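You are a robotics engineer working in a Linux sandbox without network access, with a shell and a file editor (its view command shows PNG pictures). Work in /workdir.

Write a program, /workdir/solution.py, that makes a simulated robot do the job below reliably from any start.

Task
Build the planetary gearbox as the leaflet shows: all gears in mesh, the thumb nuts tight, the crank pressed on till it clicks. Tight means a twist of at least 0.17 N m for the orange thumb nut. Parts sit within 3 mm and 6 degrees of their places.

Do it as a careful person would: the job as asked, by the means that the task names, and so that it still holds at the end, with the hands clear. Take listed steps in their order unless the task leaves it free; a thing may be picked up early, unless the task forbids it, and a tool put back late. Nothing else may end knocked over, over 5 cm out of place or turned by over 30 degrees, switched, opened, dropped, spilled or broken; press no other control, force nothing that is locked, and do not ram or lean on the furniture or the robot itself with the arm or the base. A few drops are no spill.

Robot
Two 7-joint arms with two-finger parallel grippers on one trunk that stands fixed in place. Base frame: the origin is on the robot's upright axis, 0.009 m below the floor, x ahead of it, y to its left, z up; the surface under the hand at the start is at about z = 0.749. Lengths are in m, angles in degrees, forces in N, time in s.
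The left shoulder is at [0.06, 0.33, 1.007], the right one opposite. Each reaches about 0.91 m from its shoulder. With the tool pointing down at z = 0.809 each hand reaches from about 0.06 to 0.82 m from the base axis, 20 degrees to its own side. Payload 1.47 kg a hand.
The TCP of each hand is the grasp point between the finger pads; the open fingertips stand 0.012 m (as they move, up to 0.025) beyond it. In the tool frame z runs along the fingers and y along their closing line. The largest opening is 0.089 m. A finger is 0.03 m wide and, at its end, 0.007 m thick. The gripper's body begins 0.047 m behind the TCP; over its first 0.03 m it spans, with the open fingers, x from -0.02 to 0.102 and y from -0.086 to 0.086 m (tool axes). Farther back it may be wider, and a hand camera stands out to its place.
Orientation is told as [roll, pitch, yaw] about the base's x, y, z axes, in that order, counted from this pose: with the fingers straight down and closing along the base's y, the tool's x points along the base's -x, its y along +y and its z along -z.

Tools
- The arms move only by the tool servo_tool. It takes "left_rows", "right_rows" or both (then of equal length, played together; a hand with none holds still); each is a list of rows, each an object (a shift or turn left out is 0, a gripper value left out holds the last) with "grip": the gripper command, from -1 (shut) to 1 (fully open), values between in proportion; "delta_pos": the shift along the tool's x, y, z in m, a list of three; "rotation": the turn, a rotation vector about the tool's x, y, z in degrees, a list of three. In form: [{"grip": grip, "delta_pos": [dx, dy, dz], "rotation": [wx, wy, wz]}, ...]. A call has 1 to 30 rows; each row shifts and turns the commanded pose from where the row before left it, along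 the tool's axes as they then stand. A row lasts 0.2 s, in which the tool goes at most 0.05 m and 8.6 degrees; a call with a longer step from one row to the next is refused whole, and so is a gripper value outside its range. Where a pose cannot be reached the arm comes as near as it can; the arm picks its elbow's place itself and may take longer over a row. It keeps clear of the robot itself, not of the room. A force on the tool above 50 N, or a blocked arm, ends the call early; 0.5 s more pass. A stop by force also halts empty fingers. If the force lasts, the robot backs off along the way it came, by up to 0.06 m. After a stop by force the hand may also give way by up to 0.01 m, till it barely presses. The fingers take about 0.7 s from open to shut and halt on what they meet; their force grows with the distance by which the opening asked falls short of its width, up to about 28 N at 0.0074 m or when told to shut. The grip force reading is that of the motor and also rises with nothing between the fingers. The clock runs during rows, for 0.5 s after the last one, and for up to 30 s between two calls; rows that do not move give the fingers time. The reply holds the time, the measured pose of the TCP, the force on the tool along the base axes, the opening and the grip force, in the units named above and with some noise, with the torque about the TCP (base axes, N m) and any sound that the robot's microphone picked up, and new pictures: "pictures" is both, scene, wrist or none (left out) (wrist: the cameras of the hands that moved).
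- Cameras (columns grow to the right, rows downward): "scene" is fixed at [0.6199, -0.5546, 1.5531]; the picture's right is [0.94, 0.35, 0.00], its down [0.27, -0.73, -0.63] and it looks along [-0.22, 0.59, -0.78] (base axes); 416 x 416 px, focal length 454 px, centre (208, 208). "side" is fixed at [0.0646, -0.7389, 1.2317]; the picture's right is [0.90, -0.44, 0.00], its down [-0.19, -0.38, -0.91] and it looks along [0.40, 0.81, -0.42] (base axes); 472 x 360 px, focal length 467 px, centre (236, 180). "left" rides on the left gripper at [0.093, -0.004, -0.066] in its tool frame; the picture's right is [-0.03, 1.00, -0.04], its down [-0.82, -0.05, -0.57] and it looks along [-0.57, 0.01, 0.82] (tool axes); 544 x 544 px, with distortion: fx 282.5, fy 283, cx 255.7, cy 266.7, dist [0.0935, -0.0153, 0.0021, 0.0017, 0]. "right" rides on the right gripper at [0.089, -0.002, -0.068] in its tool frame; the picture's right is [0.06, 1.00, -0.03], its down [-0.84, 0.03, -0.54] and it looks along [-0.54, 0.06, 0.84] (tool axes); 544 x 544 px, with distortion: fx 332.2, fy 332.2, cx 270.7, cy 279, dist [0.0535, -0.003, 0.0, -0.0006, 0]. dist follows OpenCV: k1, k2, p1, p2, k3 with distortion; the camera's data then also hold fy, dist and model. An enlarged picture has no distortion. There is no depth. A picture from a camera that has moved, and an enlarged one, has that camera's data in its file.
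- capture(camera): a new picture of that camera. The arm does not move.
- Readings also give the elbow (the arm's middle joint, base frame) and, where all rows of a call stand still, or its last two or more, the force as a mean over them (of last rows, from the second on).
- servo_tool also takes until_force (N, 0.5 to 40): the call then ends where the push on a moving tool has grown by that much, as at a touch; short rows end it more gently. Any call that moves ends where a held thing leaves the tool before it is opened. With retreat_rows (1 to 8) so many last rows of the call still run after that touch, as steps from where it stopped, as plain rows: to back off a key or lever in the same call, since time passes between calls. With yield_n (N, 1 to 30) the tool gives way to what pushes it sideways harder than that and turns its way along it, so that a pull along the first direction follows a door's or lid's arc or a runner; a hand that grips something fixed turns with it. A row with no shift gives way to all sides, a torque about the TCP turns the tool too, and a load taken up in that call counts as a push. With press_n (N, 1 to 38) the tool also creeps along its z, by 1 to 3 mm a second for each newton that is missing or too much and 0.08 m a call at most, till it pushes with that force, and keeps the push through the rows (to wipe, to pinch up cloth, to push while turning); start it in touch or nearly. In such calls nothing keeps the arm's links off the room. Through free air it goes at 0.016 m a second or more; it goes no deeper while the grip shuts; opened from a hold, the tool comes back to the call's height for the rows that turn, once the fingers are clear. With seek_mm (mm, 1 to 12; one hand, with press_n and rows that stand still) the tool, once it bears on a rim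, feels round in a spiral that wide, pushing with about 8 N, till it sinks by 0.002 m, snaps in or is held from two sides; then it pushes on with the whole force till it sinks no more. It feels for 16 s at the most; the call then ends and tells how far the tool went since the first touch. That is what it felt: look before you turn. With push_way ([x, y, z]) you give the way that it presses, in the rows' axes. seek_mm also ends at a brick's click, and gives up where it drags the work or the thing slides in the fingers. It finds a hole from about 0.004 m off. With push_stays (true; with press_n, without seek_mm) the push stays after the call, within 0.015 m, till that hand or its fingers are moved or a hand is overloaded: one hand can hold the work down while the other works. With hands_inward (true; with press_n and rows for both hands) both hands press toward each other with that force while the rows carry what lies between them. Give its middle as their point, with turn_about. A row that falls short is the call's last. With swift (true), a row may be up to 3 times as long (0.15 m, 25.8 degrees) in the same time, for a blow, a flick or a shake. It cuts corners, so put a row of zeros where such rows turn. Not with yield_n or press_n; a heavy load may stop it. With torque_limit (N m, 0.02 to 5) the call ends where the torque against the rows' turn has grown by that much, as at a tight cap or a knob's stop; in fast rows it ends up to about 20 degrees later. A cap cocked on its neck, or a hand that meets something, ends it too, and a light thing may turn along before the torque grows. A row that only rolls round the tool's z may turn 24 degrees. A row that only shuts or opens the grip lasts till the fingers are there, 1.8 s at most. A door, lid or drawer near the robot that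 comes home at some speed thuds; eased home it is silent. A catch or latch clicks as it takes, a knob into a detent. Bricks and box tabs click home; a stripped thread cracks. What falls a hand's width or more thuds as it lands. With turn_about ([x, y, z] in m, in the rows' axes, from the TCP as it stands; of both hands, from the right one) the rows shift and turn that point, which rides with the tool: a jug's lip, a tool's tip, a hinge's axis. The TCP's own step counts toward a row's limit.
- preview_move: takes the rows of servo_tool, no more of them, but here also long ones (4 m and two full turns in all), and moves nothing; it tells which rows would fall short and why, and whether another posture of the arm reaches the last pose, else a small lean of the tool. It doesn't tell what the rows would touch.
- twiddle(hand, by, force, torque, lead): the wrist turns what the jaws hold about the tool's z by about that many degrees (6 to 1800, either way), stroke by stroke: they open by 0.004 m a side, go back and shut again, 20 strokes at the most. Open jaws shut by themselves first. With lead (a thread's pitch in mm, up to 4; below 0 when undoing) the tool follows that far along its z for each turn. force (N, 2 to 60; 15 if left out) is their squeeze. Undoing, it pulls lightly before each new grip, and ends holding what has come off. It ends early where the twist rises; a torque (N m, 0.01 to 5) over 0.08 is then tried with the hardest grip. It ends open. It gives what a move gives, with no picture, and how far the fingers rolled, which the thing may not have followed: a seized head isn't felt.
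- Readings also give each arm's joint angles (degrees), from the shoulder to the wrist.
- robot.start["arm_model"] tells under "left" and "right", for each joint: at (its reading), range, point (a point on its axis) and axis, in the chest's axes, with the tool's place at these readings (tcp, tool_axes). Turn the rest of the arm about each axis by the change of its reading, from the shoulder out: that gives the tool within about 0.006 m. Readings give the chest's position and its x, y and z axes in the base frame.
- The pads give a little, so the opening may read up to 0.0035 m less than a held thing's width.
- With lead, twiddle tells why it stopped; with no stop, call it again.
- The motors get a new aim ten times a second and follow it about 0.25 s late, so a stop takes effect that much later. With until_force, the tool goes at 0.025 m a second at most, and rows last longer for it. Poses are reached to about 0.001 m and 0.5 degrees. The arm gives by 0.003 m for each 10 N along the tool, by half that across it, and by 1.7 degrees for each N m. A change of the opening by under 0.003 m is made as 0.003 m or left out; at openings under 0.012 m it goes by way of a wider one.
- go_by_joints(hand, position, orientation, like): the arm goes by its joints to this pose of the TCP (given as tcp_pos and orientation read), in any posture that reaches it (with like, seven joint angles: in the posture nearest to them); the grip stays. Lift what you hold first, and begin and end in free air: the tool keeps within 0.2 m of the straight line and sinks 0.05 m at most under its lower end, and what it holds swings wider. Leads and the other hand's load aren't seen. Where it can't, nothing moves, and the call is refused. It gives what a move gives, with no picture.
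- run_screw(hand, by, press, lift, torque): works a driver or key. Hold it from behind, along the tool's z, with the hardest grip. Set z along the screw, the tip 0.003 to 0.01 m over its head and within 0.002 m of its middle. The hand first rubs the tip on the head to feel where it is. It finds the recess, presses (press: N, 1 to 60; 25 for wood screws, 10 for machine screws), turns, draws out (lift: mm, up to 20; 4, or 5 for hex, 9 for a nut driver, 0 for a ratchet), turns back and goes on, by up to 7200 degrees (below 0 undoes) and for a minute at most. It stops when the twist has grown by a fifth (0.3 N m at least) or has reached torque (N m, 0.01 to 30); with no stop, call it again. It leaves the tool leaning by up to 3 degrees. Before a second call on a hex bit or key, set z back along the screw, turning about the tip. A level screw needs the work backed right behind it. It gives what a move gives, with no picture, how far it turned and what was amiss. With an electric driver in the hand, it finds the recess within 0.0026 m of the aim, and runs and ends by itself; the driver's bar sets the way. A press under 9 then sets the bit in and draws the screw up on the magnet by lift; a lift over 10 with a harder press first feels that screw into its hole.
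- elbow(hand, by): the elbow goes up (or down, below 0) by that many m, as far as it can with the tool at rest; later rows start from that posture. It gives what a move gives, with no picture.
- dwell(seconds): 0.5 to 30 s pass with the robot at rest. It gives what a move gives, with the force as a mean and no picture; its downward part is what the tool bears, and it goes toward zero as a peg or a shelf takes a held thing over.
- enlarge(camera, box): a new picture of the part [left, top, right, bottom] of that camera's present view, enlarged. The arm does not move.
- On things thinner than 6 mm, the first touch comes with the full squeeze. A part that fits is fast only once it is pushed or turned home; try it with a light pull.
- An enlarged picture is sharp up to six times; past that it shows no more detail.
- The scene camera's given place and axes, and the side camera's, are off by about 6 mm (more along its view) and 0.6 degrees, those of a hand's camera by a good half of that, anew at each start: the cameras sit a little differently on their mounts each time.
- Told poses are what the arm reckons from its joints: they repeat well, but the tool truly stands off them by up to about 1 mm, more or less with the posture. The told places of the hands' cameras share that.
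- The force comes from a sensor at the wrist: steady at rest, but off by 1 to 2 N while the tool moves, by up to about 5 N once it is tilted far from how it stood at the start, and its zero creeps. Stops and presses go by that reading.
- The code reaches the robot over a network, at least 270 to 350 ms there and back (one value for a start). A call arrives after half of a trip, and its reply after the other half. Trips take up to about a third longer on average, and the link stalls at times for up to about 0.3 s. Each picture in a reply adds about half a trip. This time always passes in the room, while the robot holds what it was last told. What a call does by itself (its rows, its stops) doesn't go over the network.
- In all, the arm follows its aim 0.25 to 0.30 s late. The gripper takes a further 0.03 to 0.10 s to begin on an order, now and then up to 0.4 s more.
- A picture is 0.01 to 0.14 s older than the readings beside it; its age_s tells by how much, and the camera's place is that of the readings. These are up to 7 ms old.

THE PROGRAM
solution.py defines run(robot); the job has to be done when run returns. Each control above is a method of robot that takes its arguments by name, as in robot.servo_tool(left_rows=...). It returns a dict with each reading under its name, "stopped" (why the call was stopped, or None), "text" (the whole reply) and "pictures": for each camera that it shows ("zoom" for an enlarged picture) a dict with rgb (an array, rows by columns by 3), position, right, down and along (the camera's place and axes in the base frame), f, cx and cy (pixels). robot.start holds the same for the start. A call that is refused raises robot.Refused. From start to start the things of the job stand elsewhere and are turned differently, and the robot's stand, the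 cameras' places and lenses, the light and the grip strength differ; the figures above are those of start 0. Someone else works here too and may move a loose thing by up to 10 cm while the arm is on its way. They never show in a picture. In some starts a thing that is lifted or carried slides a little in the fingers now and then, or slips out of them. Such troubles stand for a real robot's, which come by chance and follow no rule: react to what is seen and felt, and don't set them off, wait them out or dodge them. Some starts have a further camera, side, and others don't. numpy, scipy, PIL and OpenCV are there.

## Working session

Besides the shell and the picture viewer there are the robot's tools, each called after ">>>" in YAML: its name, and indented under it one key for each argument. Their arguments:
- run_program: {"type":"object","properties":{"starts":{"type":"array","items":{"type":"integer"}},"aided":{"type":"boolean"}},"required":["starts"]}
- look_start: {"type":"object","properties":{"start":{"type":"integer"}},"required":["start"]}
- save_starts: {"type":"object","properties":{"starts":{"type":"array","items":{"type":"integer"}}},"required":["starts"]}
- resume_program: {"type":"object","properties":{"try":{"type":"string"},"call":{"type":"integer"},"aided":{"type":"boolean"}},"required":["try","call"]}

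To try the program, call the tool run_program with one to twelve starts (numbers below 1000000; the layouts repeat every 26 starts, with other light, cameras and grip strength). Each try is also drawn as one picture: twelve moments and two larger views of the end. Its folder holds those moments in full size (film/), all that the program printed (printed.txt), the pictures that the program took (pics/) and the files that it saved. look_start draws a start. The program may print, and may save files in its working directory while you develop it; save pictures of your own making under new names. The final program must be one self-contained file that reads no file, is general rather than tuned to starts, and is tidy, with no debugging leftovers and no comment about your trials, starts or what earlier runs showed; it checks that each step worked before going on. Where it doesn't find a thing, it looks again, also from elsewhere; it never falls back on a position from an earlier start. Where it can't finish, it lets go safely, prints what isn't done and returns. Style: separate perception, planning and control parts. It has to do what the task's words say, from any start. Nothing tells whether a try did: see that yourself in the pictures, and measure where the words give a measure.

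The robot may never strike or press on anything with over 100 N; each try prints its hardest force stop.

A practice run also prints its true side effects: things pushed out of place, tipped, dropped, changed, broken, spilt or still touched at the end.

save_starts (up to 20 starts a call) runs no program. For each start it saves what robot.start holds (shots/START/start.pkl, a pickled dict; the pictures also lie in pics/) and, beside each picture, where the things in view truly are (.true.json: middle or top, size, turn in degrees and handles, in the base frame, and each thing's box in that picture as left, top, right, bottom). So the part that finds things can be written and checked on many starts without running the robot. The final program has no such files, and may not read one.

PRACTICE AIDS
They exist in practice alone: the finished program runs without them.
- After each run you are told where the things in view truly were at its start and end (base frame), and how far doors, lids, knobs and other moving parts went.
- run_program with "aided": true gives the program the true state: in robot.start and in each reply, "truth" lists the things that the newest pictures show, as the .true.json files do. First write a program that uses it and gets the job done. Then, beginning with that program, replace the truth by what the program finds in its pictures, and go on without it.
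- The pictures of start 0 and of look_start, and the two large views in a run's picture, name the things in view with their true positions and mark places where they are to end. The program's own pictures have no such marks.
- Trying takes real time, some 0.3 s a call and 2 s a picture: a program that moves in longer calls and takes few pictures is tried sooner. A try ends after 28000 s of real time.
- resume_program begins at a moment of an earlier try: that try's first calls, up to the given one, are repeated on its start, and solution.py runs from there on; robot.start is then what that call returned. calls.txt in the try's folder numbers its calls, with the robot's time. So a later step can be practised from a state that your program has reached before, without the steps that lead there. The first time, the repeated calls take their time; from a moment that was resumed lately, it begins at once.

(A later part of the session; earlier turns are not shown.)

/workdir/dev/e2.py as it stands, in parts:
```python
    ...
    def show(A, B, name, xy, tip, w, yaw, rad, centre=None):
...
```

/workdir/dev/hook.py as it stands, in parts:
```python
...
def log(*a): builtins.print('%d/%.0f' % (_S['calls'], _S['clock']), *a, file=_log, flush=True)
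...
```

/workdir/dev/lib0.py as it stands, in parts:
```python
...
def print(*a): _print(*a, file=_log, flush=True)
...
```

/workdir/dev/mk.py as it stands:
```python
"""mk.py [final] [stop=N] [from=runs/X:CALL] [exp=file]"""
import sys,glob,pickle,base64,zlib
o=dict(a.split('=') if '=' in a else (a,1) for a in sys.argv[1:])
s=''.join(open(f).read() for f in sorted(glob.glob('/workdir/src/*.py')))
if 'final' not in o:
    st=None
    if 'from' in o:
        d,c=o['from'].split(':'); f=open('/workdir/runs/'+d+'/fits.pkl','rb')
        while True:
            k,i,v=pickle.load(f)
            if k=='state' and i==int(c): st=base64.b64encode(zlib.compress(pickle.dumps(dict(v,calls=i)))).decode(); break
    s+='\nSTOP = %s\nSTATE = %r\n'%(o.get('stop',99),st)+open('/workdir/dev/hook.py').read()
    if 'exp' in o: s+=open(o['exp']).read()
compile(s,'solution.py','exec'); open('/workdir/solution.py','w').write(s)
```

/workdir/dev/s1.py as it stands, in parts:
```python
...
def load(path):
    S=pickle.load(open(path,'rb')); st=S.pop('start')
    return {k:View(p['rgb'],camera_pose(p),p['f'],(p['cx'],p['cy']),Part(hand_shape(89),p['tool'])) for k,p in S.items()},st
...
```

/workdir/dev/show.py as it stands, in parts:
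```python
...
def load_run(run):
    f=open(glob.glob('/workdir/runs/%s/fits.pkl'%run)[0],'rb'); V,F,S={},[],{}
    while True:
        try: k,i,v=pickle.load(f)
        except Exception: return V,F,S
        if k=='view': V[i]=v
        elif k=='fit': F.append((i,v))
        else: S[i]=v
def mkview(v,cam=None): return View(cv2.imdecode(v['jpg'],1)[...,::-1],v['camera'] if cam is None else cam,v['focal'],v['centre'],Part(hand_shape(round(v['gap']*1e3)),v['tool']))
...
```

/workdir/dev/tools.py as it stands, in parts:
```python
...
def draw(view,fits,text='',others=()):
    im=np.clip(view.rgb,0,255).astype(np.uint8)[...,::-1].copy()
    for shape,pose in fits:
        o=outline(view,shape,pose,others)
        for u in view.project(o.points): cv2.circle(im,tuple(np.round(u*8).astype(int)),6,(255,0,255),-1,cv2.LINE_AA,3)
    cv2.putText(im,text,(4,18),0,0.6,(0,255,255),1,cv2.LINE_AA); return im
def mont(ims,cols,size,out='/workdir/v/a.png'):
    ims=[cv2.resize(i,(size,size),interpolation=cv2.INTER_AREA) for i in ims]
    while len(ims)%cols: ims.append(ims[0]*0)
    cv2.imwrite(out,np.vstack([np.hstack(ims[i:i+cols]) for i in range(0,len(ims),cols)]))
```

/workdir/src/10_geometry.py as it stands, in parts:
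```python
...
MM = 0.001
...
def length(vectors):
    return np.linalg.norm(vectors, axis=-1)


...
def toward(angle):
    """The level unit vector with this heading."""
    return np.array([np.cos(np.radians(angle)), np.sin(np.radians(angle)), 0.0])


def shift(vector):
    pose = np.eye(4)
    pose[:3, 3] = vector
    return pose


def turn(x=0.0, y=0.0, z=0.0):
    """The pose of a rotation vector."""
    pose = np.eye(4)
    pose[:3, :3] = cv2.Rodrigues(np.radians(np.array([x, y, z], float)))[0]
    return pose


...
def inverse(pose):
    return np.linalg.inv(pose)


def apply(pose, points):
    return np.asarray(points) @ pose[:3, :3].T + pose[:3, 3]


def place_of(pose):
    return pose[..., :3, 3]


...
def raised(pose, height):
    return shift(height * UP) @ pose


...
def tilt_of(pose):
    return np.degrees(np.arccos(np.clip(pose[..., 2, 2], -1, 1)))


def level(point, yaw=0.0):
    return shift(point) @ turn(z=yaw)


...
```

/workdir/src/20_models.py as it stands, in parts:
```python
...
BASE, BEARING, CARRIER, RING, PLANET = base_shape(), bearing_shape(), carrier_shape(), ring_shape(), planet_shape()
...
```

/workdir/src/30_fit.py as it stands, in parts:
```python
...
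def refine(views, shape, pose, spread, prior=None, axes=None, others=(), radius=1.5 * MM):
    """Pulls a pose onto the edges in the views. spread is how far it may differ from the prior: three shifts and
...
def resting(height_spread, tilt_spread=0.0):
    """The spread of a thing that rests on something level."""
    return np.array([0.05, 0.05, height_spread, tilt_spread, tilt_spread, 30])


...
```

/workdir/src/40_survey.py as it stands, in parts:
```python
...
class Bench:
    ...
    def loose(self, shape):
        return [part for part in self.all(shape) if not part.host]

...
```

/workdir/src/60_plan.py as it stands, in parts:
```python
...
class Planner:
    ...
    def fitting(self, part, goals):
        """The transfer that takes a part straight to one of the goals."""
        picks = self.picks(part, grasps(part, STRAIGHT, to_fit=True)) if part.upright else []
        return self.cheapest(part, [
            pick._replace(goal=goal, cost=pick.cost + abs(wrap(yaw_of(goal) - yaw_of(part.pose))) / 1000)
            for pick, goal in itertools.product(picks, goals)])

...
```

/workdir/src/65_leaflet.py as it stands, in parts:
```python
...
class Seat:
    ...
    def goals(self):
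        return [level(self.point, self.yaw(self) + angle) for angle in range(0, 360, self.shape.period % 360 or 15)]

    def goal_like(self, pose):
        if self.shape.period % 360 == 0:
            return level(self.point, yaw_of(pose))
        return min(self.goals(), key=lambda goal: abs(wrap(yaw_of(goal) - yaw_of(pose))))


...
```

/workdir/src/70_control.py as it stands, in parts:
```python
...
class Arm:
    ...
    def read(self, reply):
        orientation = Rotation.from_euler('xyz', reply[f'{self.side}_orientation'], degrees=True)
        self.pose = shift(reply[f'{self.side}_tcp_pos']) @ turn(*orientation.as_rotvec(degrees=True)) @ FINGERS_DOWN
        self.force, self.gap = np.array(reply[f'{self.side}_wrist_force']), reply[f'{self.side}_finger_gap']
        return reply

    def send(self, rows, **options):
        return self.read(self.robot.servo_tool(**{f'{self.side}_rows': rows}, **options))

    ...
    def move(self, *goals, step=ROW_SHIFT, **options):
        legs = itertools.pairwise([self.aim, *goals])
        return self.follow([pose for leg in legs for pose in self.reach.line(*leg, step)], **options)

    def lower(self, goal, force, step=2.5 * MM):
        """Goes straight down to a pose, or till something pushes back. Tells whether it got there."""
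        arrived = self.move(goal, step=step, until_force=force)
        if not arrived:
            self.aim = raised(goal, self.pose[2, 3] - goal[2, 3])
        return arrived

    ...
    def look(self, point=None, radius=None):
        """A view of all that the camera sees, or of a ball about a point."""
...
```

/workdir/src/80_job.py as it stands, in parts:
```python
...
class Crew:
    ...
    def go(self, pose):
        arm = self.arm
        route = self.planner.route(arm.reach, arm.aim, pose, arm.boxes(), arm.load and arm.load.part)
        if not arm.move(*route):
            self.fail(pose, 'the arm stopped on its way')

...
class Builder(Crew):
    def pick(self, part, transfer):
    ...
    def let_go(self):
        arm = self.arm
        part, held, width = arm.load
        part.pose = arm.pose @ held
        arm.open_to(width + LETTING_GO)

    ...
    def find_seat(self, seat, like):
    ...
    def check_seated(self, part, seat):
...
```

View /workdir/v/a.png

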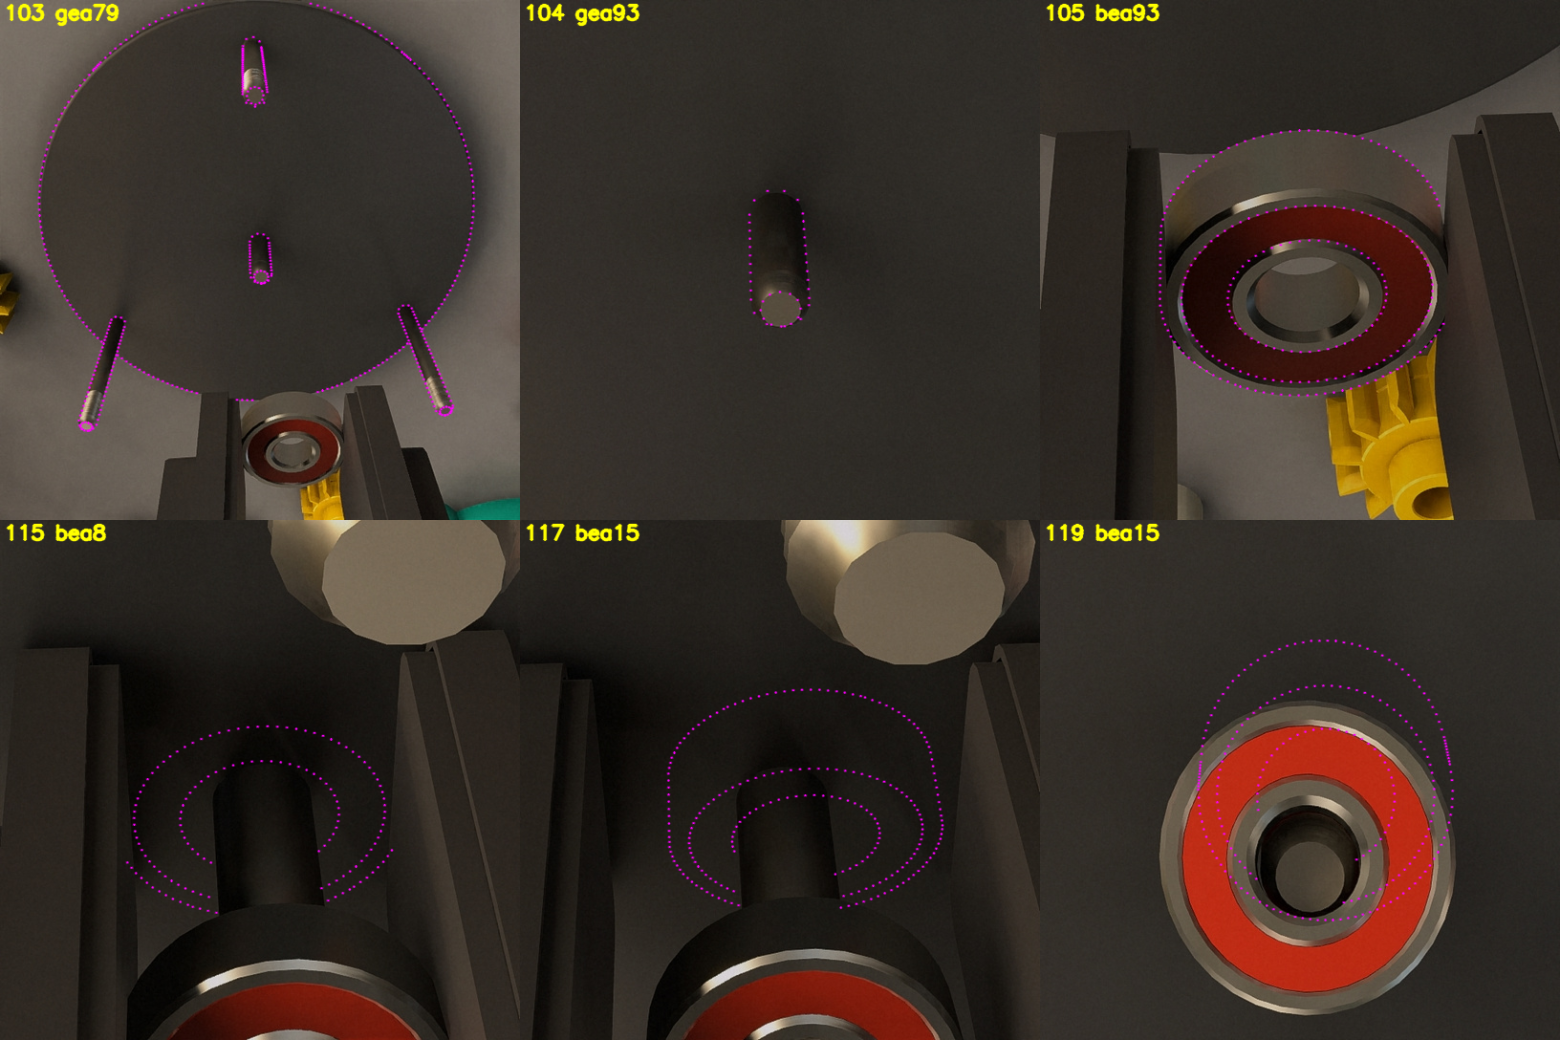

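```bash
cd /workdir; cat src/30_fit.py; cat dev/tools.py
```

```text
# ----------------------------------------------------------------------------------------------------------------
# Perception: fitting a model's outline to the edges in a picture
# ----------------------------------------------------------------------------------------------------------------

Outline = namedtuple('Outline', 'points normals tints')
Fit = namedtuple('Fit', 'pose score')


class View:
    """A picture without distortion. camera is its pose; hand is the gripper as it stands in the picture."""

    def __init__(self, rgb, camera, focal, centre, hand):
        self.camera, self.focal, self.centre, self.hand = camera, focal, np.asarray(centre) - 0.5, hand
        self.rgb = cv2.GaussianBlur(np.asarray(rgb, np.float32), (0, 0), 0.8)
        self.size = np.array(self.rgb.shape[1::-1])

    def local(self, points):
        return (points - place_of(self.camera)) @ self.camera[:3, :3]

    def project(self, points):
        local = self.local(points)
        return self.centre + self.focal * local[..., :2] / np.maximum(local[..., 2:], 1e-6)

    def rays(self, pixels):
        return unit(np.c_[(pixels - self.centre) / self.focal, np.ones(len(pixels))] @ self.camera[:3, :3].T)

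    def pixel_size(self, points):
        return np.maximum(self.local(points)[..., 2], 0.02) / self.focal

    def frames(self, points, margin=3):
        pixels = self.project(points)
        return np.all((pixels > margin) & (pixels < self.size - 1 - margin), axis=-1)


def tint_strength(rgb, tint):
    red, green, blue = rgb[..., 0], rgb[..., 1], rgb[..., 2]
    if tint == RED:
        return (red - green - 0.6 * np.abs(green - blue)) / (red + green + 20) * 1.5
    if tint == TEAL:
        return (np.minimum(green, 1.3 * blue) - red) / (red + green + 20)
    if tint == YELLOW:
        return (np.minimum(green, red) - blue - np.maximum(0.7 * red - green, 0)) / (green + blue + 20)
    return np.log((rgb.min(axis=-1) if tint == WHITE else rgb.mean(axis=-1)) + 15)


def hidden(eye, points, things, tints=None, slack=1.2 * MM):
    """Which points lie behind one of the things, or, given their tints, before a solid of the same colour."""
    result = np.zeros(len(points), bool)
    distances = length(points - eye)
    for thing in things:
        origin = apply(inverse(thing.pose), eye)
        rays = unit(points - eye) @ thing.pose[:3, :3]
        offsets = thing.shape.middles - origin
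        near = (offsets ** 2).sum(axis=1) - (rays @ offsets.T) ** 2 < thing.shape.radii ** 2
        for index in np.flatnonzero(near.any(axis=0)):
            solid, which = thing.shape.solids[index], np.flatnonzero(near[:, index] & ~result)
            slope = rays[which] @ solid.faces[:, :3].T + 1e-12
            reach = -(solid.faces[:, :3] @ origin + solid.faces[:, 3]) / slope
            enter = np.where(slope < 0, reach, 0).max(axis=1)
            matters = enter < distances[which] - slack
            if tints is not None and solid.tint != PLAIN:
                matters |= tints[which] == solid.tint
            result[which] = matters & (enter < np.where(slope > 0, reach, np.inf).min(axis=1))
    return result


def silhouette(view, shape, pose, spacing):
    starts, ends, tints = [], [], []
    for solid in shape.solids:
        corners = apply(pose, solid.corners)
        order = cv2.convexHull(view.project(corners).astype(np.float32), returnPoints=False)[:, 0]
        starts.append(corners[order])
        ends.append(corners[np.r_[order[1:], order[0]]])
        tints += [solid.tint] * len(order)
    starts, ends = np.vstack(starts), np.vstack(ends)
    walked = np.r_[0, np.cumsum(length(ends - starts))]
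    stations = np.arange(spacing / 2, walked[-1], spacing)
    edge = np.searchsorted(walked, stations) - 1
    share = (stations - walked[edge]) / np.diff(walked)[edge]
    along = unit(view.project(ends[edge]) - view.project(starts[edge]))
    return Outline(starts[edge] + (ends - starts)[edge] * share[:, None], along[:, ::-1] * [1, -1],
                   np.array(tints)[edge])


def circle_outline(view, circle, pose, spacing):
    angles = np.linspace(0, 2 * np.pi, max(12, int(2 * np.pi * circle.radius * MM / spacing)), endpoint=False)
    radial = np.c_[np.cos(angles), np.sin(angles), 0 * angles]
    points = apply(pose, (radial * circle.radius + [*circle.at, circle.z]) * MM)
    pixels = view.project(points)
    along = unit(np.roll(pixels, -1, axis=0) - np.roll(pixels, 1, axis=0))
    seen = unit(place_of(view.camera) - points) @ pose[:3, 2] * circle.facing > 0.2
    normals = along[:, ::-1] * [-1, 1] * circle.outward * circle.facing
    return Outline(points[seen], normals[seen], np.full(seen.sum(), circle.tint))


def outline(view, shape, pose, others=(), coarseness=1.0):
    """The points of a shape's outline that the view should show, with their outward normals in the picture."""
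    eye, pixel = place_of(view.camera), view.pixel_size(apply(pose, shape.middle))
    spacing = coarseness * max(1.5 * pixel, 0.3 * MM + shape.radius / 70)
    things = [view.hand, Part(shape, pose), *others]
    rim = silhouette(view, shape, pose, spacing)
    beside = rim.points + max(1.5 * pixel, 0.3 * MM) * rim.normals @ view.camera[:3, :2].T
    pieces = [rim] + [circle_outline(view, circle, pose, spacing) for circle in shape.circles]
    points, normals, tints = (np.concatenate(column) for column in zip(*pieces))
    covered = np.r_[hidden(eye, beside, things, rim.tints), hidden(eye, points[len(beside):], things, slack=2 * MM)]
    keep = view.frames(points) & ~covered
    return Outline(points[keep], normals[keep], tints[keep])


def search(view, shape, guesses, radius, others=()):
    """The guessed poses, each slid level by up to radius to where it suits the picture best; the best first."""
    pixel = view.pixel_size(apply(guesses[0], shape.middle))
    shrink = max(1.0, (0.25 * MM + max(shape.radius / 120, radius / 60)) / pixel)
    small = cv2.resize(view.rgb, None, fx=1 / shrink, fy=1 / shrink, interpolation=cv2.INTER_AREA)
    span = int(np.ceil(radius / pixel / shrink))
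    windows, fits = {}, []
    for tint in {piece.tint for piece in (*shape.solids, *shape.circles)}:
        strength = cv2.GaussianBlur(tint_strength(small, tint), (0, 0), 0.8)
        fall = -np.dstack(np.gradient(strength)[::-1])
        fall /= length(fall)[..., None] + 0.03
        fall = np.pad(fall, ((span + 1, span + 1), (span + 1, span + 1), (0, 0)))
        windows[tint] = np.lib.stride_tricks.sliding_window_view(fall, (2 * span + 1,) * 2, axis=(0, 1))
    for pose in guesses:
        edges = outline(view, shape, pose, others, coarseness=2)
        cells = np.round((view.project(edges.points) + 0.5) / shrink + 0.5).astype(int)
        total = np.zeros((2 * span + 1,) * 2)
        for tint, window in windows.items():
            mine = edges.tints == tint
            match = np.einsum('nkij,nk->nij', window[cells[mine, 1], cells[mine, 0]],
                              edges.normals[mine].astype(np.float32))
            total += (np.abs(match) if tint == PLAIN else np.maximum(match, -0.5 * match * (tint == WHITE))).sum(0)
        row, column = np.unravel_index(total.argmax(), total.shape)
        middle = apply(pose, shape.middle)
        ray = view.rays(view.project(middle[None]) + shrink * np.array([column - span, row - span]))[0]
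        moved = place_of(view.camera) + ray * (middle[2] - view.camera[2, 3]) / min(ray[2], -0.05)
        fits.append(Fit(shift(moved - middle) @ pose if total.any() else pose, total.max() / (len(cells) + 10)))
    return sorted(fits, key=lambda fit: -fit.score)


def edge_profiles(view, edges, span):
    """How strong an edge of the right colour lies at each pixel step along each outline point's normal."""
    steps = np.arange(-span - 3, span + 4)
    lines = view.project(edges.points)[:, None] + edges.normals[:, None] * steps[:, None]
    across = edges.normals[:, None, ::-1] * [1, -1]
    colours = sum(cv2.remap(view.rgb, (lines + side * across).astype(np.float32), None, cv2.INTER_LINEAR,
                            borderMode=cv2.BORDER_REPLICATE) for side in (-1, 0, 1)) / 3
    inner, outer = colours[:, 2:-4], colours[:, 4:-2]
    profiles = length(inner - outer) / (colours.mean(axis=(1, 2))[:, None] + 25)
    for tint in set(edges.tints) - {PLAIN}:
        mine = edges.tints == tint
        strength = tint_strength(colours[mine], tint)
        fall = strength[:, 1:-5] - strength[:, 5:-1]
        profiles[mine] *= np.clip(fall / 0.12, 0.4 if tint == WHITE else 0.0, 1.0)
    return profiles


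def nearest_edges(profiles, expected, width):
    """For each profile the place and strength of its best peak near the expected step."""
    before, here, after = profiles[:, :-2], profiles[:, 1:-1], profiles[:, 2:]
    steps = np.arange(here.shape[1]) - here.shape[1] // 2
    places = steps + np.clip((after - before) / (2 * (2 * here - before - after) + 1e-9), -0.5, 0.5)
    peaks = np.where((here >= before) & (here > after), here, 0)
    best = (peaks / (peaks + 0.3) * np.exp(-0.5 * ((places - expected[:, None]) / width) ** 2)).argmax(axis=1)
    rows = np.arange(len(best))
    return places[rows, best], peaks[rows, best]


def refine(views, shape, pose, spread, prior=None, axes=None, others=(), radius=1.5 * MM):
    """Pulls a pose onto the edges in the views. spread is how far it may differ from the prior: three shifts and
    three turns, along and about axes. The score is the share of the outline that then lies on an edge."""
    prior = pose if prior is None else prior
    axes = np.eye(3) if axes is None else axes
    spread = np.r_[spread[:3], np.radians(spread[3:])] + 1e-7
    score = 0.0
    for radii in ((radius, radius, radius / 2), (radius / 2, 0.4 * MM, 0.25 * MM, 0.25 * MM)):
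        sights = []
        for view in views:
            edges = outline(view, shape, pose, others)
            if len(edges.points) >= 12:
                pixel = view.pixel_size(apply(pose, shape.middle))
                profiles = edge_profiles(view, edges, int(2 * radii[0] / pixel) + 4)
                sights.append((view, apply(inverse(pose), edges.points), edges, pixel, profiles))
        if not sights:
            return Fit(pose, 0.0)
        for width in radii:
            middle = apply(pose, shape.middle)
            drift = np.r_[(middle - apply(prior, shape.middle)) @ axes,
                          np.radians(turn_of(pose @ inverse(prior))) @ axes]
            rows, wanted, matched = [np.diag(1 / spread)], [-drift / spread], []
            for view, model, edges, pixel, profiles in sights:
                points = apply(pose, model)
                now = ((view.project(points) - view.project(edges.points)) * edges.normals).sum(axis=1)
                tolerance = max(width / pixel, 1.0)
                found, strength = nearest_edges(profiles, now, tolerance)
                miss = found - now
                local = view.local(points)
                pull = np.c_[edges.normals, -(edges.normals * local[:, :2]).sum(axis=1) / local[:, 2]]
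                pull = pull * (view.focal / local[:, 2:]) @ view.camera[:3, :3].T
                trust = strength ** 2 / (strength ** 2 + 0.08 ** 2) / (1 + (2 * miss / tolerance) ** 2) ** 2
                weight = np.sqrt(trust * min(1.0, 60 / len(miss))) / max(0.4, 0.1 * MM / pixel)
                rows.append(np.c_[pull @ axes, np.cross(points - middle, pull) @ axes] * weight[:, None])
                wanted.append(miss * weight)
                matched.append((strength > 0.05) & (np.abs(miss) < max(0.9, 0.3 * MM / pixel)))
            step = np.linalg.lstsq(np.vstack(rows), np.concatenate(wanted), rcond=None)[0]
            pose = shift(middle + axes @ step[:3]) @ turn(*np.degrees(axes @ step[3:])) @ shift(-middle) @ pose
            score = np.concatenate(matched).mean()
    return Fit(pose, score)


def resting(height_spread, tilt_spread=0.0):
    """The spread of a thing that rests on something level."""
    return np.array([0.05, 0.05, height_spread, tilt_spread, tilt_spread, 30])


def all_turns(shape, pose):
    """The pose turned about the upright through its middle, in steps fine enough for a search."""
    period = shape.period if abs(pose[2, 2]) > 0.99 else 360
    middle = apply(pose, shape.middle)
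    return [shift(middle) @ turn(z=angle) @ shift(-middle) @ pose
            for angle in np.arange(0, max(period, 1), 4 if shape.radius > 0.06 else 7.5)]


def like(shape, pose, earlier):
    """Of the poses in which the shape looks the same, the one nearest to an earlier pose."""
    turned_by = yaw_of(inverse(earlier) @ pose)
    return pose @ turn(z=(wrap(turned_by, shape.period) if shape.period else 0) - turned_by)


def locate(view, shape, guesses, radius, spread, others=()):
    """The best fit of a shape within radius of any of the guessed poses."""
    rough = search(view, shape, guesses, radius, others)
    return max((refine([view], shape, fit.pose, spread, others=others) for fit in rough[:2]),
               key=lambda fit: fit.score)


import glob,pickle,time,sys,os
exec(''.join(open(f).read() for f in sorted(glob.glob('/workdir/src/*.py'))))
np.set_printoptions(precision=2,suppress=True,linewidth=200)
def draw(view,fits,text='',others=()):
    im=np.clip(view.rgb,0,255).astype(np.uint8)[...,::-1].copy()
    for shape,pose in fits:
        o=outline(view,shape,pose,others)
        for u in view.project(o.points): cv2.circle(im,tuple(np.round(u*8).astype(int)),6,(255,0,255),-1,cv2.LINE_AA,3)
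    cv2.putText(im,text,(4,18),0,0.6,(0,255,255),1,cv2.LINE_AA); return im
def mont(ims,cols,size,out='/workdir/v/a.png'):
    ims=[cv2.resize(i,(size,size),interpolation=cv2.INTER_AREA) for i in ims]
    while len(ims)%cols: ims.append(ims[0]*0)
    cv2.imwrite(out,np.vstack([np.hstack(ims[i:i+cols]) for i in range(0,len(ims),cols)]))
```

```bash
cd /workdir; cat > /tmp/a.py <<'E'
__name__='x'
exec(open('/workdir/dev/show.py').read())
V,F,S=load_run('014_start0'); T=V[119]['table']
vs=[mkview(V[i]) for i in (117,119)]
best=[]
for z in (34,36,38):
  for tx in (-10,0,10):
    for ty in (-10,0,10):
        p=level([.4311,.0384,T+z*MM])@turn(tx,ty)
        f=refine(vs,BEARING,p,resting(0.01,15),radius=2.5*MM); best.append(f)
best.sort(key=lambda f:-f.score)
for f in best[:3]: print(f.score,(place_of(f.pose)-[0,0,T])*1e3,tilt_of(f.pose),f.pose[:3,2])
mont([draw(v,[(BEARING,best[0].pose)]) for v in vs]+[cv2.imdecode(V[i]['jpg'],1) for i in (128,140,144,169)],3,520)
print(V[119]['truth'])
E
python3 /tmp/a.py | cut -c1-1500
```

```text
1.0 [431.12  39.28  36.04] 18.156940260187888 [-0.1  -0.3   0.95]
1.0 [431.12  39.28  36.04] 18.13688625226551 [-0.1  -0.3   0.95]
1.0 [431.11  39.27  36.04] 18.044229409009453 [-0.09 -0.3   0.95]
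None
```

View /workdir/v/a.png

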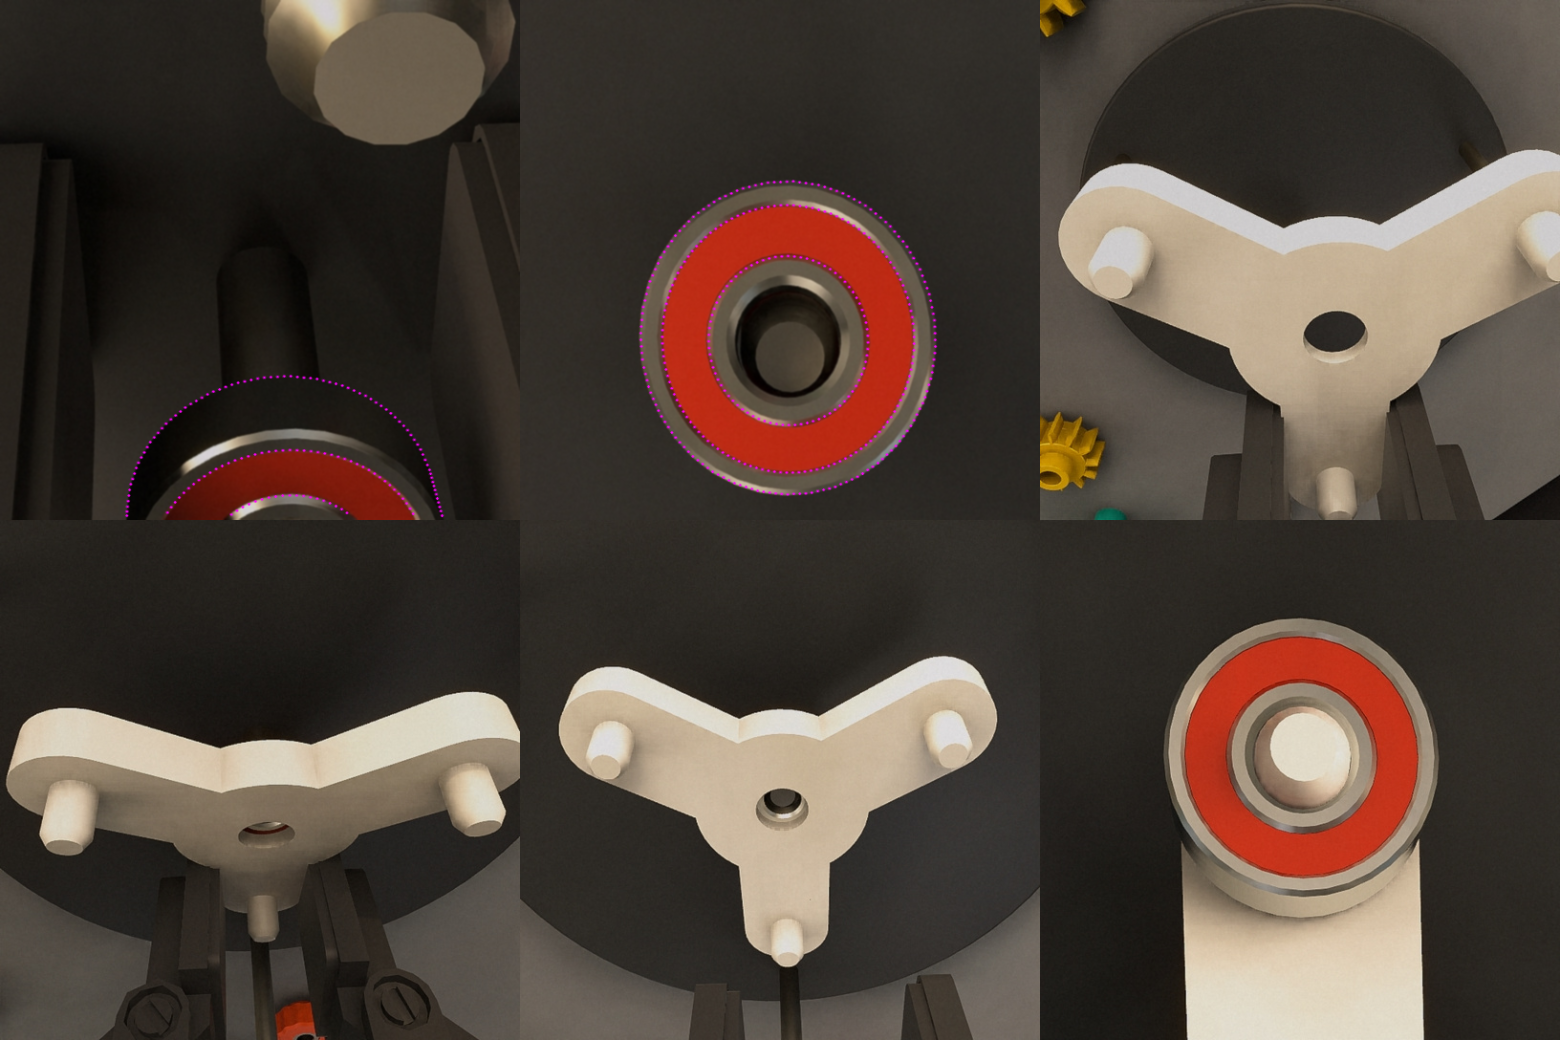

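```bash
cd /workdir; cat > dev/x2.py <<'E'
def experiment(self, seat):
    part = sorted(self.bench.loose(seat.shape), key=lambda part: length(part.middle - seat.point))
    plans = [(p, self.planner.fitting(p, seat.goals())) for p in part]
    part, transfer = min([p for p in plans if p[1]], key=lambda plan: plan[1].cost + 0.3 * (plan[1].reach is not self.arm.reach))
    self.pick(part, transfer); arm = self.arm; goal = transfer.goal
    Z = {'delta_pos': [0, 0, 0]}
    def where(tag):
        p = arm.pose @ arm.load.held
        log('>>', tag, 'off', np.round((place_of(p) - seat.point) * 1e3, 2).tolist())
    def inhand():
        p, held, w = arm.load
        view = arm.look(apply(arm.pose @ held, p.shape.middle), 0.02)
        fit = refine([view], p.shape, arm.pose @ held, np.array([1 * MM, 0.6 * MM, 1 * MM, 2, 10, 4]), axes=arm.pose[:3, :3])
        if fit.score > 0.5: arm.load = arm.load._replace(held=inverse(arm.pose) @ fit.pose)
    def spiral(r, n, turns):
        pts = [np.zeros(3)] + [r * min(1, 2.0 * (i + 1) / n) * toward(360 * turns * i / n) for i in range(n - 1)] + [np.zeros(3)]
        return [{'delta_pos': (b - a).tolist()} for a, b in itertools.pairwise(pts)]
    ways = dict(
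        twist=lambda: arm.send([{'rotation': [0, 0, s]} for s in (5, -5, -5, 5) * 4], press_n=2),
        spiral=lambda: arm.send(spiral(1.5 * MM, 18, 3), press_n=2),
        give=lambda: arm.send([Z] * 15, press_n=3, yield_n=1),
        seek=lambda: arm.send([Z] * 10, press_n=5, seek_mm=2))
    for name, way in ways.items():
        for ang in (-37, 83, 203):
            log('=====', name, ang)
            self.find_seat(seat, goal @ inverse(arm.load.held)); inhand()
            tool = shift(0.8 * MM * toward(ang)) @ seat.goal_like(goal) @ inverse(arm.load.held)
            self.go(raised(tool, 0.06)); arm.lower(raised(tool, 0.031), 5, step=5 * MM)
            ok = arm.lower(raised(tool, 0.018), 2, step=1 * MM); where('touch')
            if not ok:
                try: way()
                except arm.robot.Refused as e: log('REFUSED', e)
                arm.aim = arm.pose; where('after')
            arm.move(raised(arm.aim, 0.035), step=5 * MM)
    raise SystemExit
E
python3 dev/mk.py from=013_start0:94 exp=dev/x2.py
```

```text
(no output)
```

>>> resume_program:
  try: "013_start0"
  call: 94

```text
start 0: the program ran to its end; ended at 182 s after 18 calls; force stops 0; side effects: pg bearing is still touched; picture: runs/015_start0/film.png
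truly, at the start (base frame, m): gearbox base middle [0.431, 0.039, 0.787], turned -78.0 degrees; red bearing middle [0.481, -0.103, 0.753], turned 104.0 degrees; red bearing middle [0.359, -0.085, 0.753], turned 155.0 degrees; red bearing middle [0.281, 0.07, 0.753], turned 145.0 degrees; red bearing middle [0.327, 0.186, 0.753], turned -36.0 degrees; red bearing middle [0.261, 0.213, 0.753], turned 35.0 degrees; planet carrier middle [0.552, 0.223, 0.758], turned -50.0 degrees; ring gear middle [0.371, 0.31, 0.761], turned -157.0 degrees; planet gear middle [0.557, 0.023, 0.762], turned 29.0 degrees; planet gear middle [0.593, 0.384, 0.762], turned -69.0 degrees; planet gear middle [0.446, 0.21, 0.762], turned 35.0 degrees; sun gear middle [0.339, -0.303, 0.777], turned 14.0 degrees; three-armed bridge middle [0.473, -0.217, 0.754], turned -99.0 degrees; white spacer middle [0.518, 0.326, 0.758], turned 168.0 degrees; white spacer middle [0.631, -0.175, 0.758], turned -167.0 degrees; white spacer middle [0.324, -0.042, 0.758], turned 93.0 degrees
truly, at the end (base frame, m): gearbox base middle [0.421, 0.025, 0.879], turned -78.0 degrees; red bearing middle [0.481, -0.103, 0.753], turned 104.0 degrees; red bearing middle [0.359, -0.085, 0.753], turned 155.0 degrees; red bearing middle [0.421, 0.025, 0.883], turned 147.0 degrees; red bearing middle [0.327, 0.186, 0.753], turned -36.0 degrees; red bearing middle [0.261, 0.213, 0.753], turned 35.0 degrees; planet carrier middle [0.552, 0.223, 0.758], turned -50.0 degrees; ring gear middle [0.371, 0.31, 0.761], turned -157.0 degrees; planet gear middle [0.557, 0.023, 0.762], turned 29.0 degrees; planet gear middle [0.593, 0.384, 0.762], turned -69.0 degrees; planet gear middle [0.446, 0.21, 0.762], turned 35.0 degrees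; sun gear middle [0.339, -0.303, 0.777], turned 14.0 degrees; three-armed bridge middle [0.473, -0.217, 0.754], turned -99.0 degrees; white spacer middle [0.518, 0.326, 0.758], turned 168.0 degrees; white spacer middle [0.631, -0.175, 0.758], turned -167.0 degrees; white spacer middle [0.324, -0.042, 0.758], turned 93.0 degrees
CRASH  goal @ inverse(arm.load.held)); inhand()
    ~~~~~~~~~~~~~~^^^^^^^^^^^^^^^^^^^^^^^^^^^^^^^^^^^^^
  File "solution.py", line 1484, in g
    r = f(*a, **k)
  File "solution.py", line 1401, in find_seat
    raise Setback('the base is not where it was')
<run_path>.Setback: the base is not where it was
```

```bash
cd /workdir; grep -v "^ \|Traceback" runs/015_start0/log.txt | sed -n 9,40p | cut -c1-220
```

```text
101/163      servo l 1  [280.4  69.8  27.9] [ 0.  -0.1 69.2] F [-0.3  0.   0.4] T0.00 gap21.8
101/163 ===== twist -37
101/163 FIND_SEAT seat:bearing[431.4  39.3  13. ] (431.3 39.2 40.9 y-107.8 t0.0)
102/166      servo l 7  [422.3  25.5 159.8] [ 0.1 -0.1 72. ] F [-0.2 -0.1 -0.2] T-0.02 gap21.8
103/166   fit [103] gearbox base (430.9 38.9 0.6 y12.1 t0.0) d [-0.4 -0.4 -0.1] dy-0.1 s0.70
104/166   fit [104] gearbox base (430.8 38.5 0.6 y12.1 t0.0) d [-0.1 -0.5 -0. ] dy-0.0 s0.93
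105/166   fit [105] bearing (421.4 25.7 132.1 y13.0 t0.3) d [-0.4 -0.2  0.4] dy0.0 s0.93
106/169      servo l 2  [431.6  38.2 101.5] [-0.1  0.3 71.2] F [-0.3  0.   0.1] T-0.01 gap21.8
107/171      servo l 6 {'until_force': 5} [431.7  38.   71.2] [ 0.   0.2 71.2] F [-0.1 -0.1  0.1] T0.01 gap21.8
108/174      servo l 13 {'until_force': 2} [431.6  38.4  65.8] [ 0.   0.2 71.3] F [ 0.1  0.2 -0.2] T0.01 gap21.8 stopped in row 8 (left hand): TOUCH
108/174 >> touch off [0.41, -0.26, 25.31]
109/178      servo l 16 {'press_n': 2} [431.6  38.7  65.3] [ 0.2  0.2 71.2] F [-1.9  3.5  4.4] T0.02 gap21.8
109/178 >> after off [0.31, 0.07, 24.81]
110/180      servo l 7  [431.9  38.6  99.4] [ 0.1  0.2 71.2] F [-0.4  0.2 -3.7] T-0.01 gap21.8
110/180 ===== twist 83
110/180 FIND_SEAT seat:bearing[430.8  38.5  13. ] (431.7 39.5 40.5 y-108.9 t0.1)
111/182      servo l 2  [420.7  25.1 158.2] [-0.3 -0.1 70.7] F [ 0.   0.1 -3.8] T0.00 gap21.8
112/182   fit [112] gearbox base (425.4 47.1 0.6 y12.2 t0.0) d [-5.4  8.6  0. ] dy0.1 s0.05
112/182 SETBACK the base is not where it was
<run_path>.Setback: the base is not where it was

112/182 END wall 37
```

```bash
cd /workdir; ls runs/015_start0/pics runs/015_start0/film; python3 - <<'E'
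import cv2,glob,numpy as np
fs=sorted(glob.glob('/workdir/runs/015_start0/pics/*.png'))
a=cv2.imread(fs[-1]); b=cv2.imread(fs[-3]); c=cv2.imread(fs[-2])
b=b[170:380,170:380]
ims=[cv2.resize(np.clip((x/255.)**0.6*300,0,255).astype(np.uint8),(520,520),interpolation=cv2.INTER_CUBIC) for x in (a,b,c)]
cv2.imwrite('/workdir/v/a.png',np.hstack(ims))
E
```

```text
runs/015_start0/film:
00_144s.png
01_144s.png
02_156s.png
03_156s.png
04_156s.png
05_166s.png
06_166s.png
07_178s.png
08_178s.png
09_178s.png
10_182s.png
11_182s.png

runs/015_start0/pics:
122_zoom.json
122_zoom.png
128_zoom.json
128_zoom.png
129_zoom.json
129_zoom.png
130_zoom.json
130_zoom.png
138_zoom.json
138_zoom.png
```

View /workdir/v/a.png

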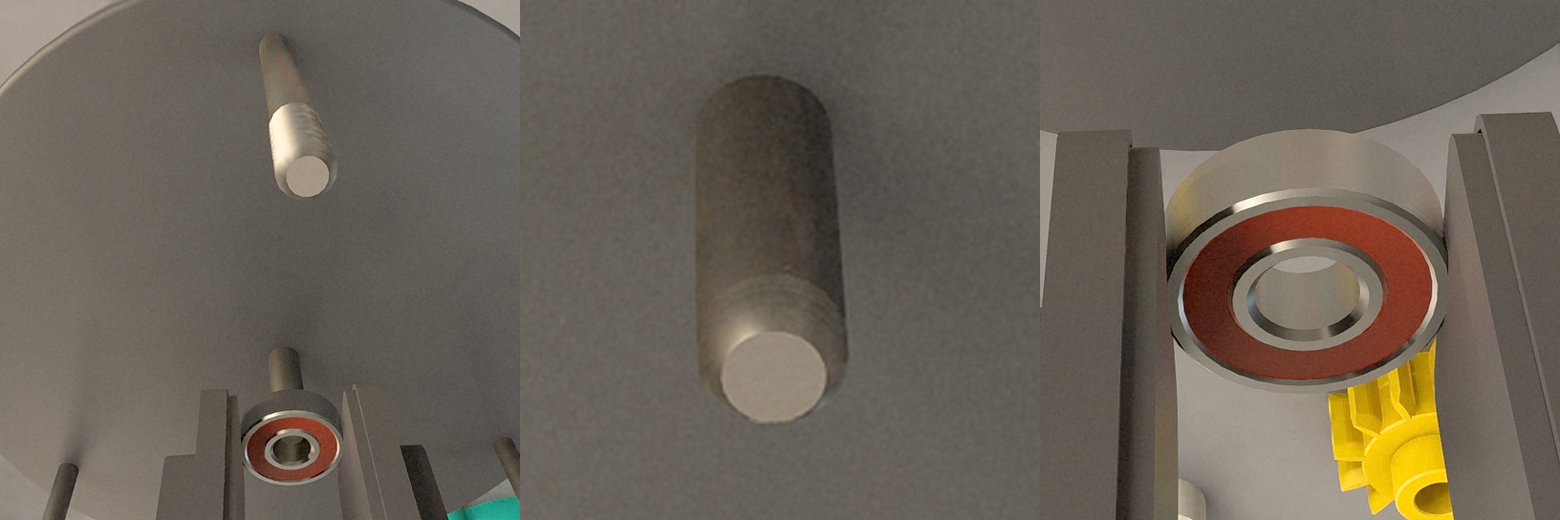

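```bash
cd /workdir; cat > dev/xlib.py <<'E'
Z = {'delta_pos': [0, 0, 0]}
def take(self, seat):
    part = sorted(self.bench.loose(seat.shape), key=lambda part: length(part.middle - seat.point))
    plans = [(p, self.planner.fitting(p, seat.goals())) for p in part]
    part, transfer = min([p for p in plans if p[1]], key=lambda plan: plan[1].cost + 0.3 * (plan[1].reach is not self.arm.reach))
    self.pick(part, transfer); return part, transfer.goal, self.arm
def where(self, seat, tag):
    p = self.arm.pose @ self.arm.load.held
    log('>>', tag, 'off', np.round((place_of(p) - seat.point) * 1e3, 2).tolist())
def inhand(self):
    arm = self.arm; p, held, w = arm.load
    view = arm.look(apply(arm.pose @ held, p.shape.middle), p.shape.radius + 0.009)
    fit = refine([view], p.shape, arm.pose @ held, np.array([1 * MM, 0.6 * MM, 1 * MM, 2, 10, 4]), axes=arm.pose[:3, :3])
    if fit.score > 0.5: arm.load = arm.load._replace(held=inverse(arm.pose) @ fit.pose)
def spiral(r, n, turns):
    pts = [np.zeros(3)] + [r * min(1, 2.0 * (i + 1) / n) * toward(360 * turns * i / n) for i in range(n - 1)] + [np.zeros(3)]
    return [{'delta_pos': (b - a).tolist()} for a, b in itertools.pairwise(pts)]
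E
sed -i "s#s+=open(o\['exp'\]).read()#s+=open('/workdir/dev/xlib.py').read()+open(o['exp']).read()#" dev/mk.py
cat > dev/x2.py <<'E'
def experiment(self, seat):
    part, goal, arm = take(self, seat)
    self.find_seat(seat, goal @ inverse(arm.load.held)); inhand(self)
    tool = seat.goal_like(goal) @ inverse(arm.load.held)
    self.go(raised(tool, 0.06)); arm.lower(raised(tool, 0.031), 5, step=5 * MM)
    ok = arm.lower(raised(tool, 0.0262), 1, step=0.5 * MM); where(self, seat, 'touch'); inhand(self); where(self, seat, 'touch')
    self.let_go(); self.check_seated(part, seat)
    raise SystemExit
E
python3 dev/mk.py from=013_start0:94 exp=dev/x2.py; ls v runs
```

```text
runs:
003_start0
004_start16
005_start0
006_start0
010_start0
011_start0
012_start1
012_start16
012_start6
013_start0
014_start0
015_start0

v:
a.png
leaf.png
nut.png
sc0.png
sc1.png
sc2.png
sun.png
```

>>> resume_program:
  try: "013_start0"
  call: 94

```text
start 0: the program ran to its end; ended at 179 s after 19 calls; force stops 0; side effects: none; picture: runs/016_start0/film.png
truly, at the start (base frame, m): gearbox base middle [0.431, 0.039, 0.787], turned -78.0 degrees; red bearing middle [0.481, -0.103, 0.753], turned 104.0 degrees; red bearing middle [0.359, -0.085, 0.753], turned 155.0 degrees; red bearing middle [0.281, 0.07, 0.753], turned 145.0 degrees; red bearing middle [0.327, 0.186, 0.753], turned -36.0 degrees; red bearing middle [0.261, 0.213, 0.753], turned 35.0 degrees; planet carrier middle [0.552, 0.223, 0.758], turned -50.0 degrees; ring gear middle [0.371, 0.31, 0.761], turned -157.0 degrees; planet gear middle [0.557, 0.023, 0.762], turned 29.0 degrees; planet gear middle [0.593, 0.384, 0.762], turned -69.0 degrees; planet gear middle [0.446, 0.21, 0.762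], turned 35.0 degrees; sun gear middle [0.339, -0.303, 0.777], turned 14.0 degrees; three-armed bridge middle [0.473, -0.217, 0.754], turned -99.0 degrees; white spacer middle [0.518, 0.326, 0.758], turned 168.0 degrees; white spacer middle [0.631, -0.175, 0.758], turned -167.0 degrees; white spacer middle [0.324, -0.042, 0.758], turned 93.0 degrees
truly, at the end (base frame, m): gearbox base middle [0.431, 0.039, 0.787], turned -78.0 degrees; red bearing middle [0.481, -0.103, 0.753], turned 104.0 degrees; red bearing middle [0.359, -0.085, 0.753], turned 155.0 degrees; red bearing middle [0.431, 0.038, 0.79], turned 149.0 degrees; red bearing middle [0.327, 0.186, 0.753], turned -36.0 degrees; red bearing middle [0.261, 0.213, 0.753], turned 35.0 degrees; planet carrier middle [0.552, 0.223, 0.758], turned -50.0 degrees; ring gear middle [0.371, 0.31, 0.761], turned -157.0 degrees; planet gear middle [0.557, 0.023, 0.762], turned 29.0 degrees; planet gear middle [0.593, 0.384, 0.762], turned -69.0 degrees; planet gear middle [0.446, 0.21, 0.762], turned 35.0 degrees; sun gear middle [0.339, -0.303, 0.777], turned 14.0 degrees; three-armed bridge middle [0.473, -0.217, 0.754], turned -99.0 degrees; white spacer middle [0.518, 0.326, 0.758], turned 168.0 degrees; white spacer middle [0.631, -0.175, 0.758], turned -167.0 degrees; white spacer middle [0.324, -0.042, 0.758], turned 93.0 degrees
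```

```bash
cd /workdir; sed -n 11,40p runs/016_start0/log.txt | cut -c1-200;  python3 dev/show.py 016_start0 106-130
```

```text
102/166      servo l 7  [422.9  25.6 159.3] [ 0.1  0.  72.1] F [-0.1  0.  -0.1] T-0.01 gap21.8
103/166   fit [103] gearbox base (430.8 38.7 0.8 y12.1 t0.0) d [-0.5 -0.6  0.1] dy-0.1 s0.80
104/166   fit [104] gearbox base (430.8 38.4 0.8 y12.1 t0.0) d [-0.  -0.3 -0. ] dy-0.0 s0.95
105/166   fit [105] bearing (421.7 25.6 131.4 y12.4 t0.4) d [-0.4 -0.2  0.6] dy-0.0 s0.94
106/169      servo l 2  [431.3  38.9 100.8] [ 0.   0.4 71.6] F [-0.1  0.   0.2] T0.00 gap21.8
107/171      servo l 6 {'until_force': 5} [430.7  38.   72.1] [ 0.1  0.4 71.6] F [-0.1  0.  -0.2] T0.00 gap21.8
108/174      servo l 10 {'until_force': 1} [430.6  38.2  67.7] [ 0.   0.4 71.6] F [ 0.  -0.1 -0.1] T0.00 gap21.8
108/174 >> touch off [-0.61, -0.45, 26.96]
109/174   fit [109] bearing (430.4 38.1 39.9 y13.8 t0.3) d [ 0.   0.  -0.1] dy0.0 s0.93
109/174 >> touch off [-0.44, -0.28, 26.91]
109/174 LET_GO
110/176      servo l 1  [430.7  38.1  67.8] [ 0.   0.4 71.6] F [ 0.1 -0.1  0. ] T0.00 gap28.8
110/176 CHECK_SEATED bearing(430.4 38.1 39.9 y13.8 t0.3) seat:bearing[430.8  38.4  13. ]
112/178      servo l 3  [444.1  96.9 143.9] [ 0.   0.1 71.6] F [-0.1  0.  -0.1] T-0.01 gap28.8
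113/178   fit [111, 113] bearing (430.8 38.2 38.0 y8.2 t6.6) d [ 0.4  0.9 -1.9] dy-0.0 s1.00
113/178 END wall 32
```

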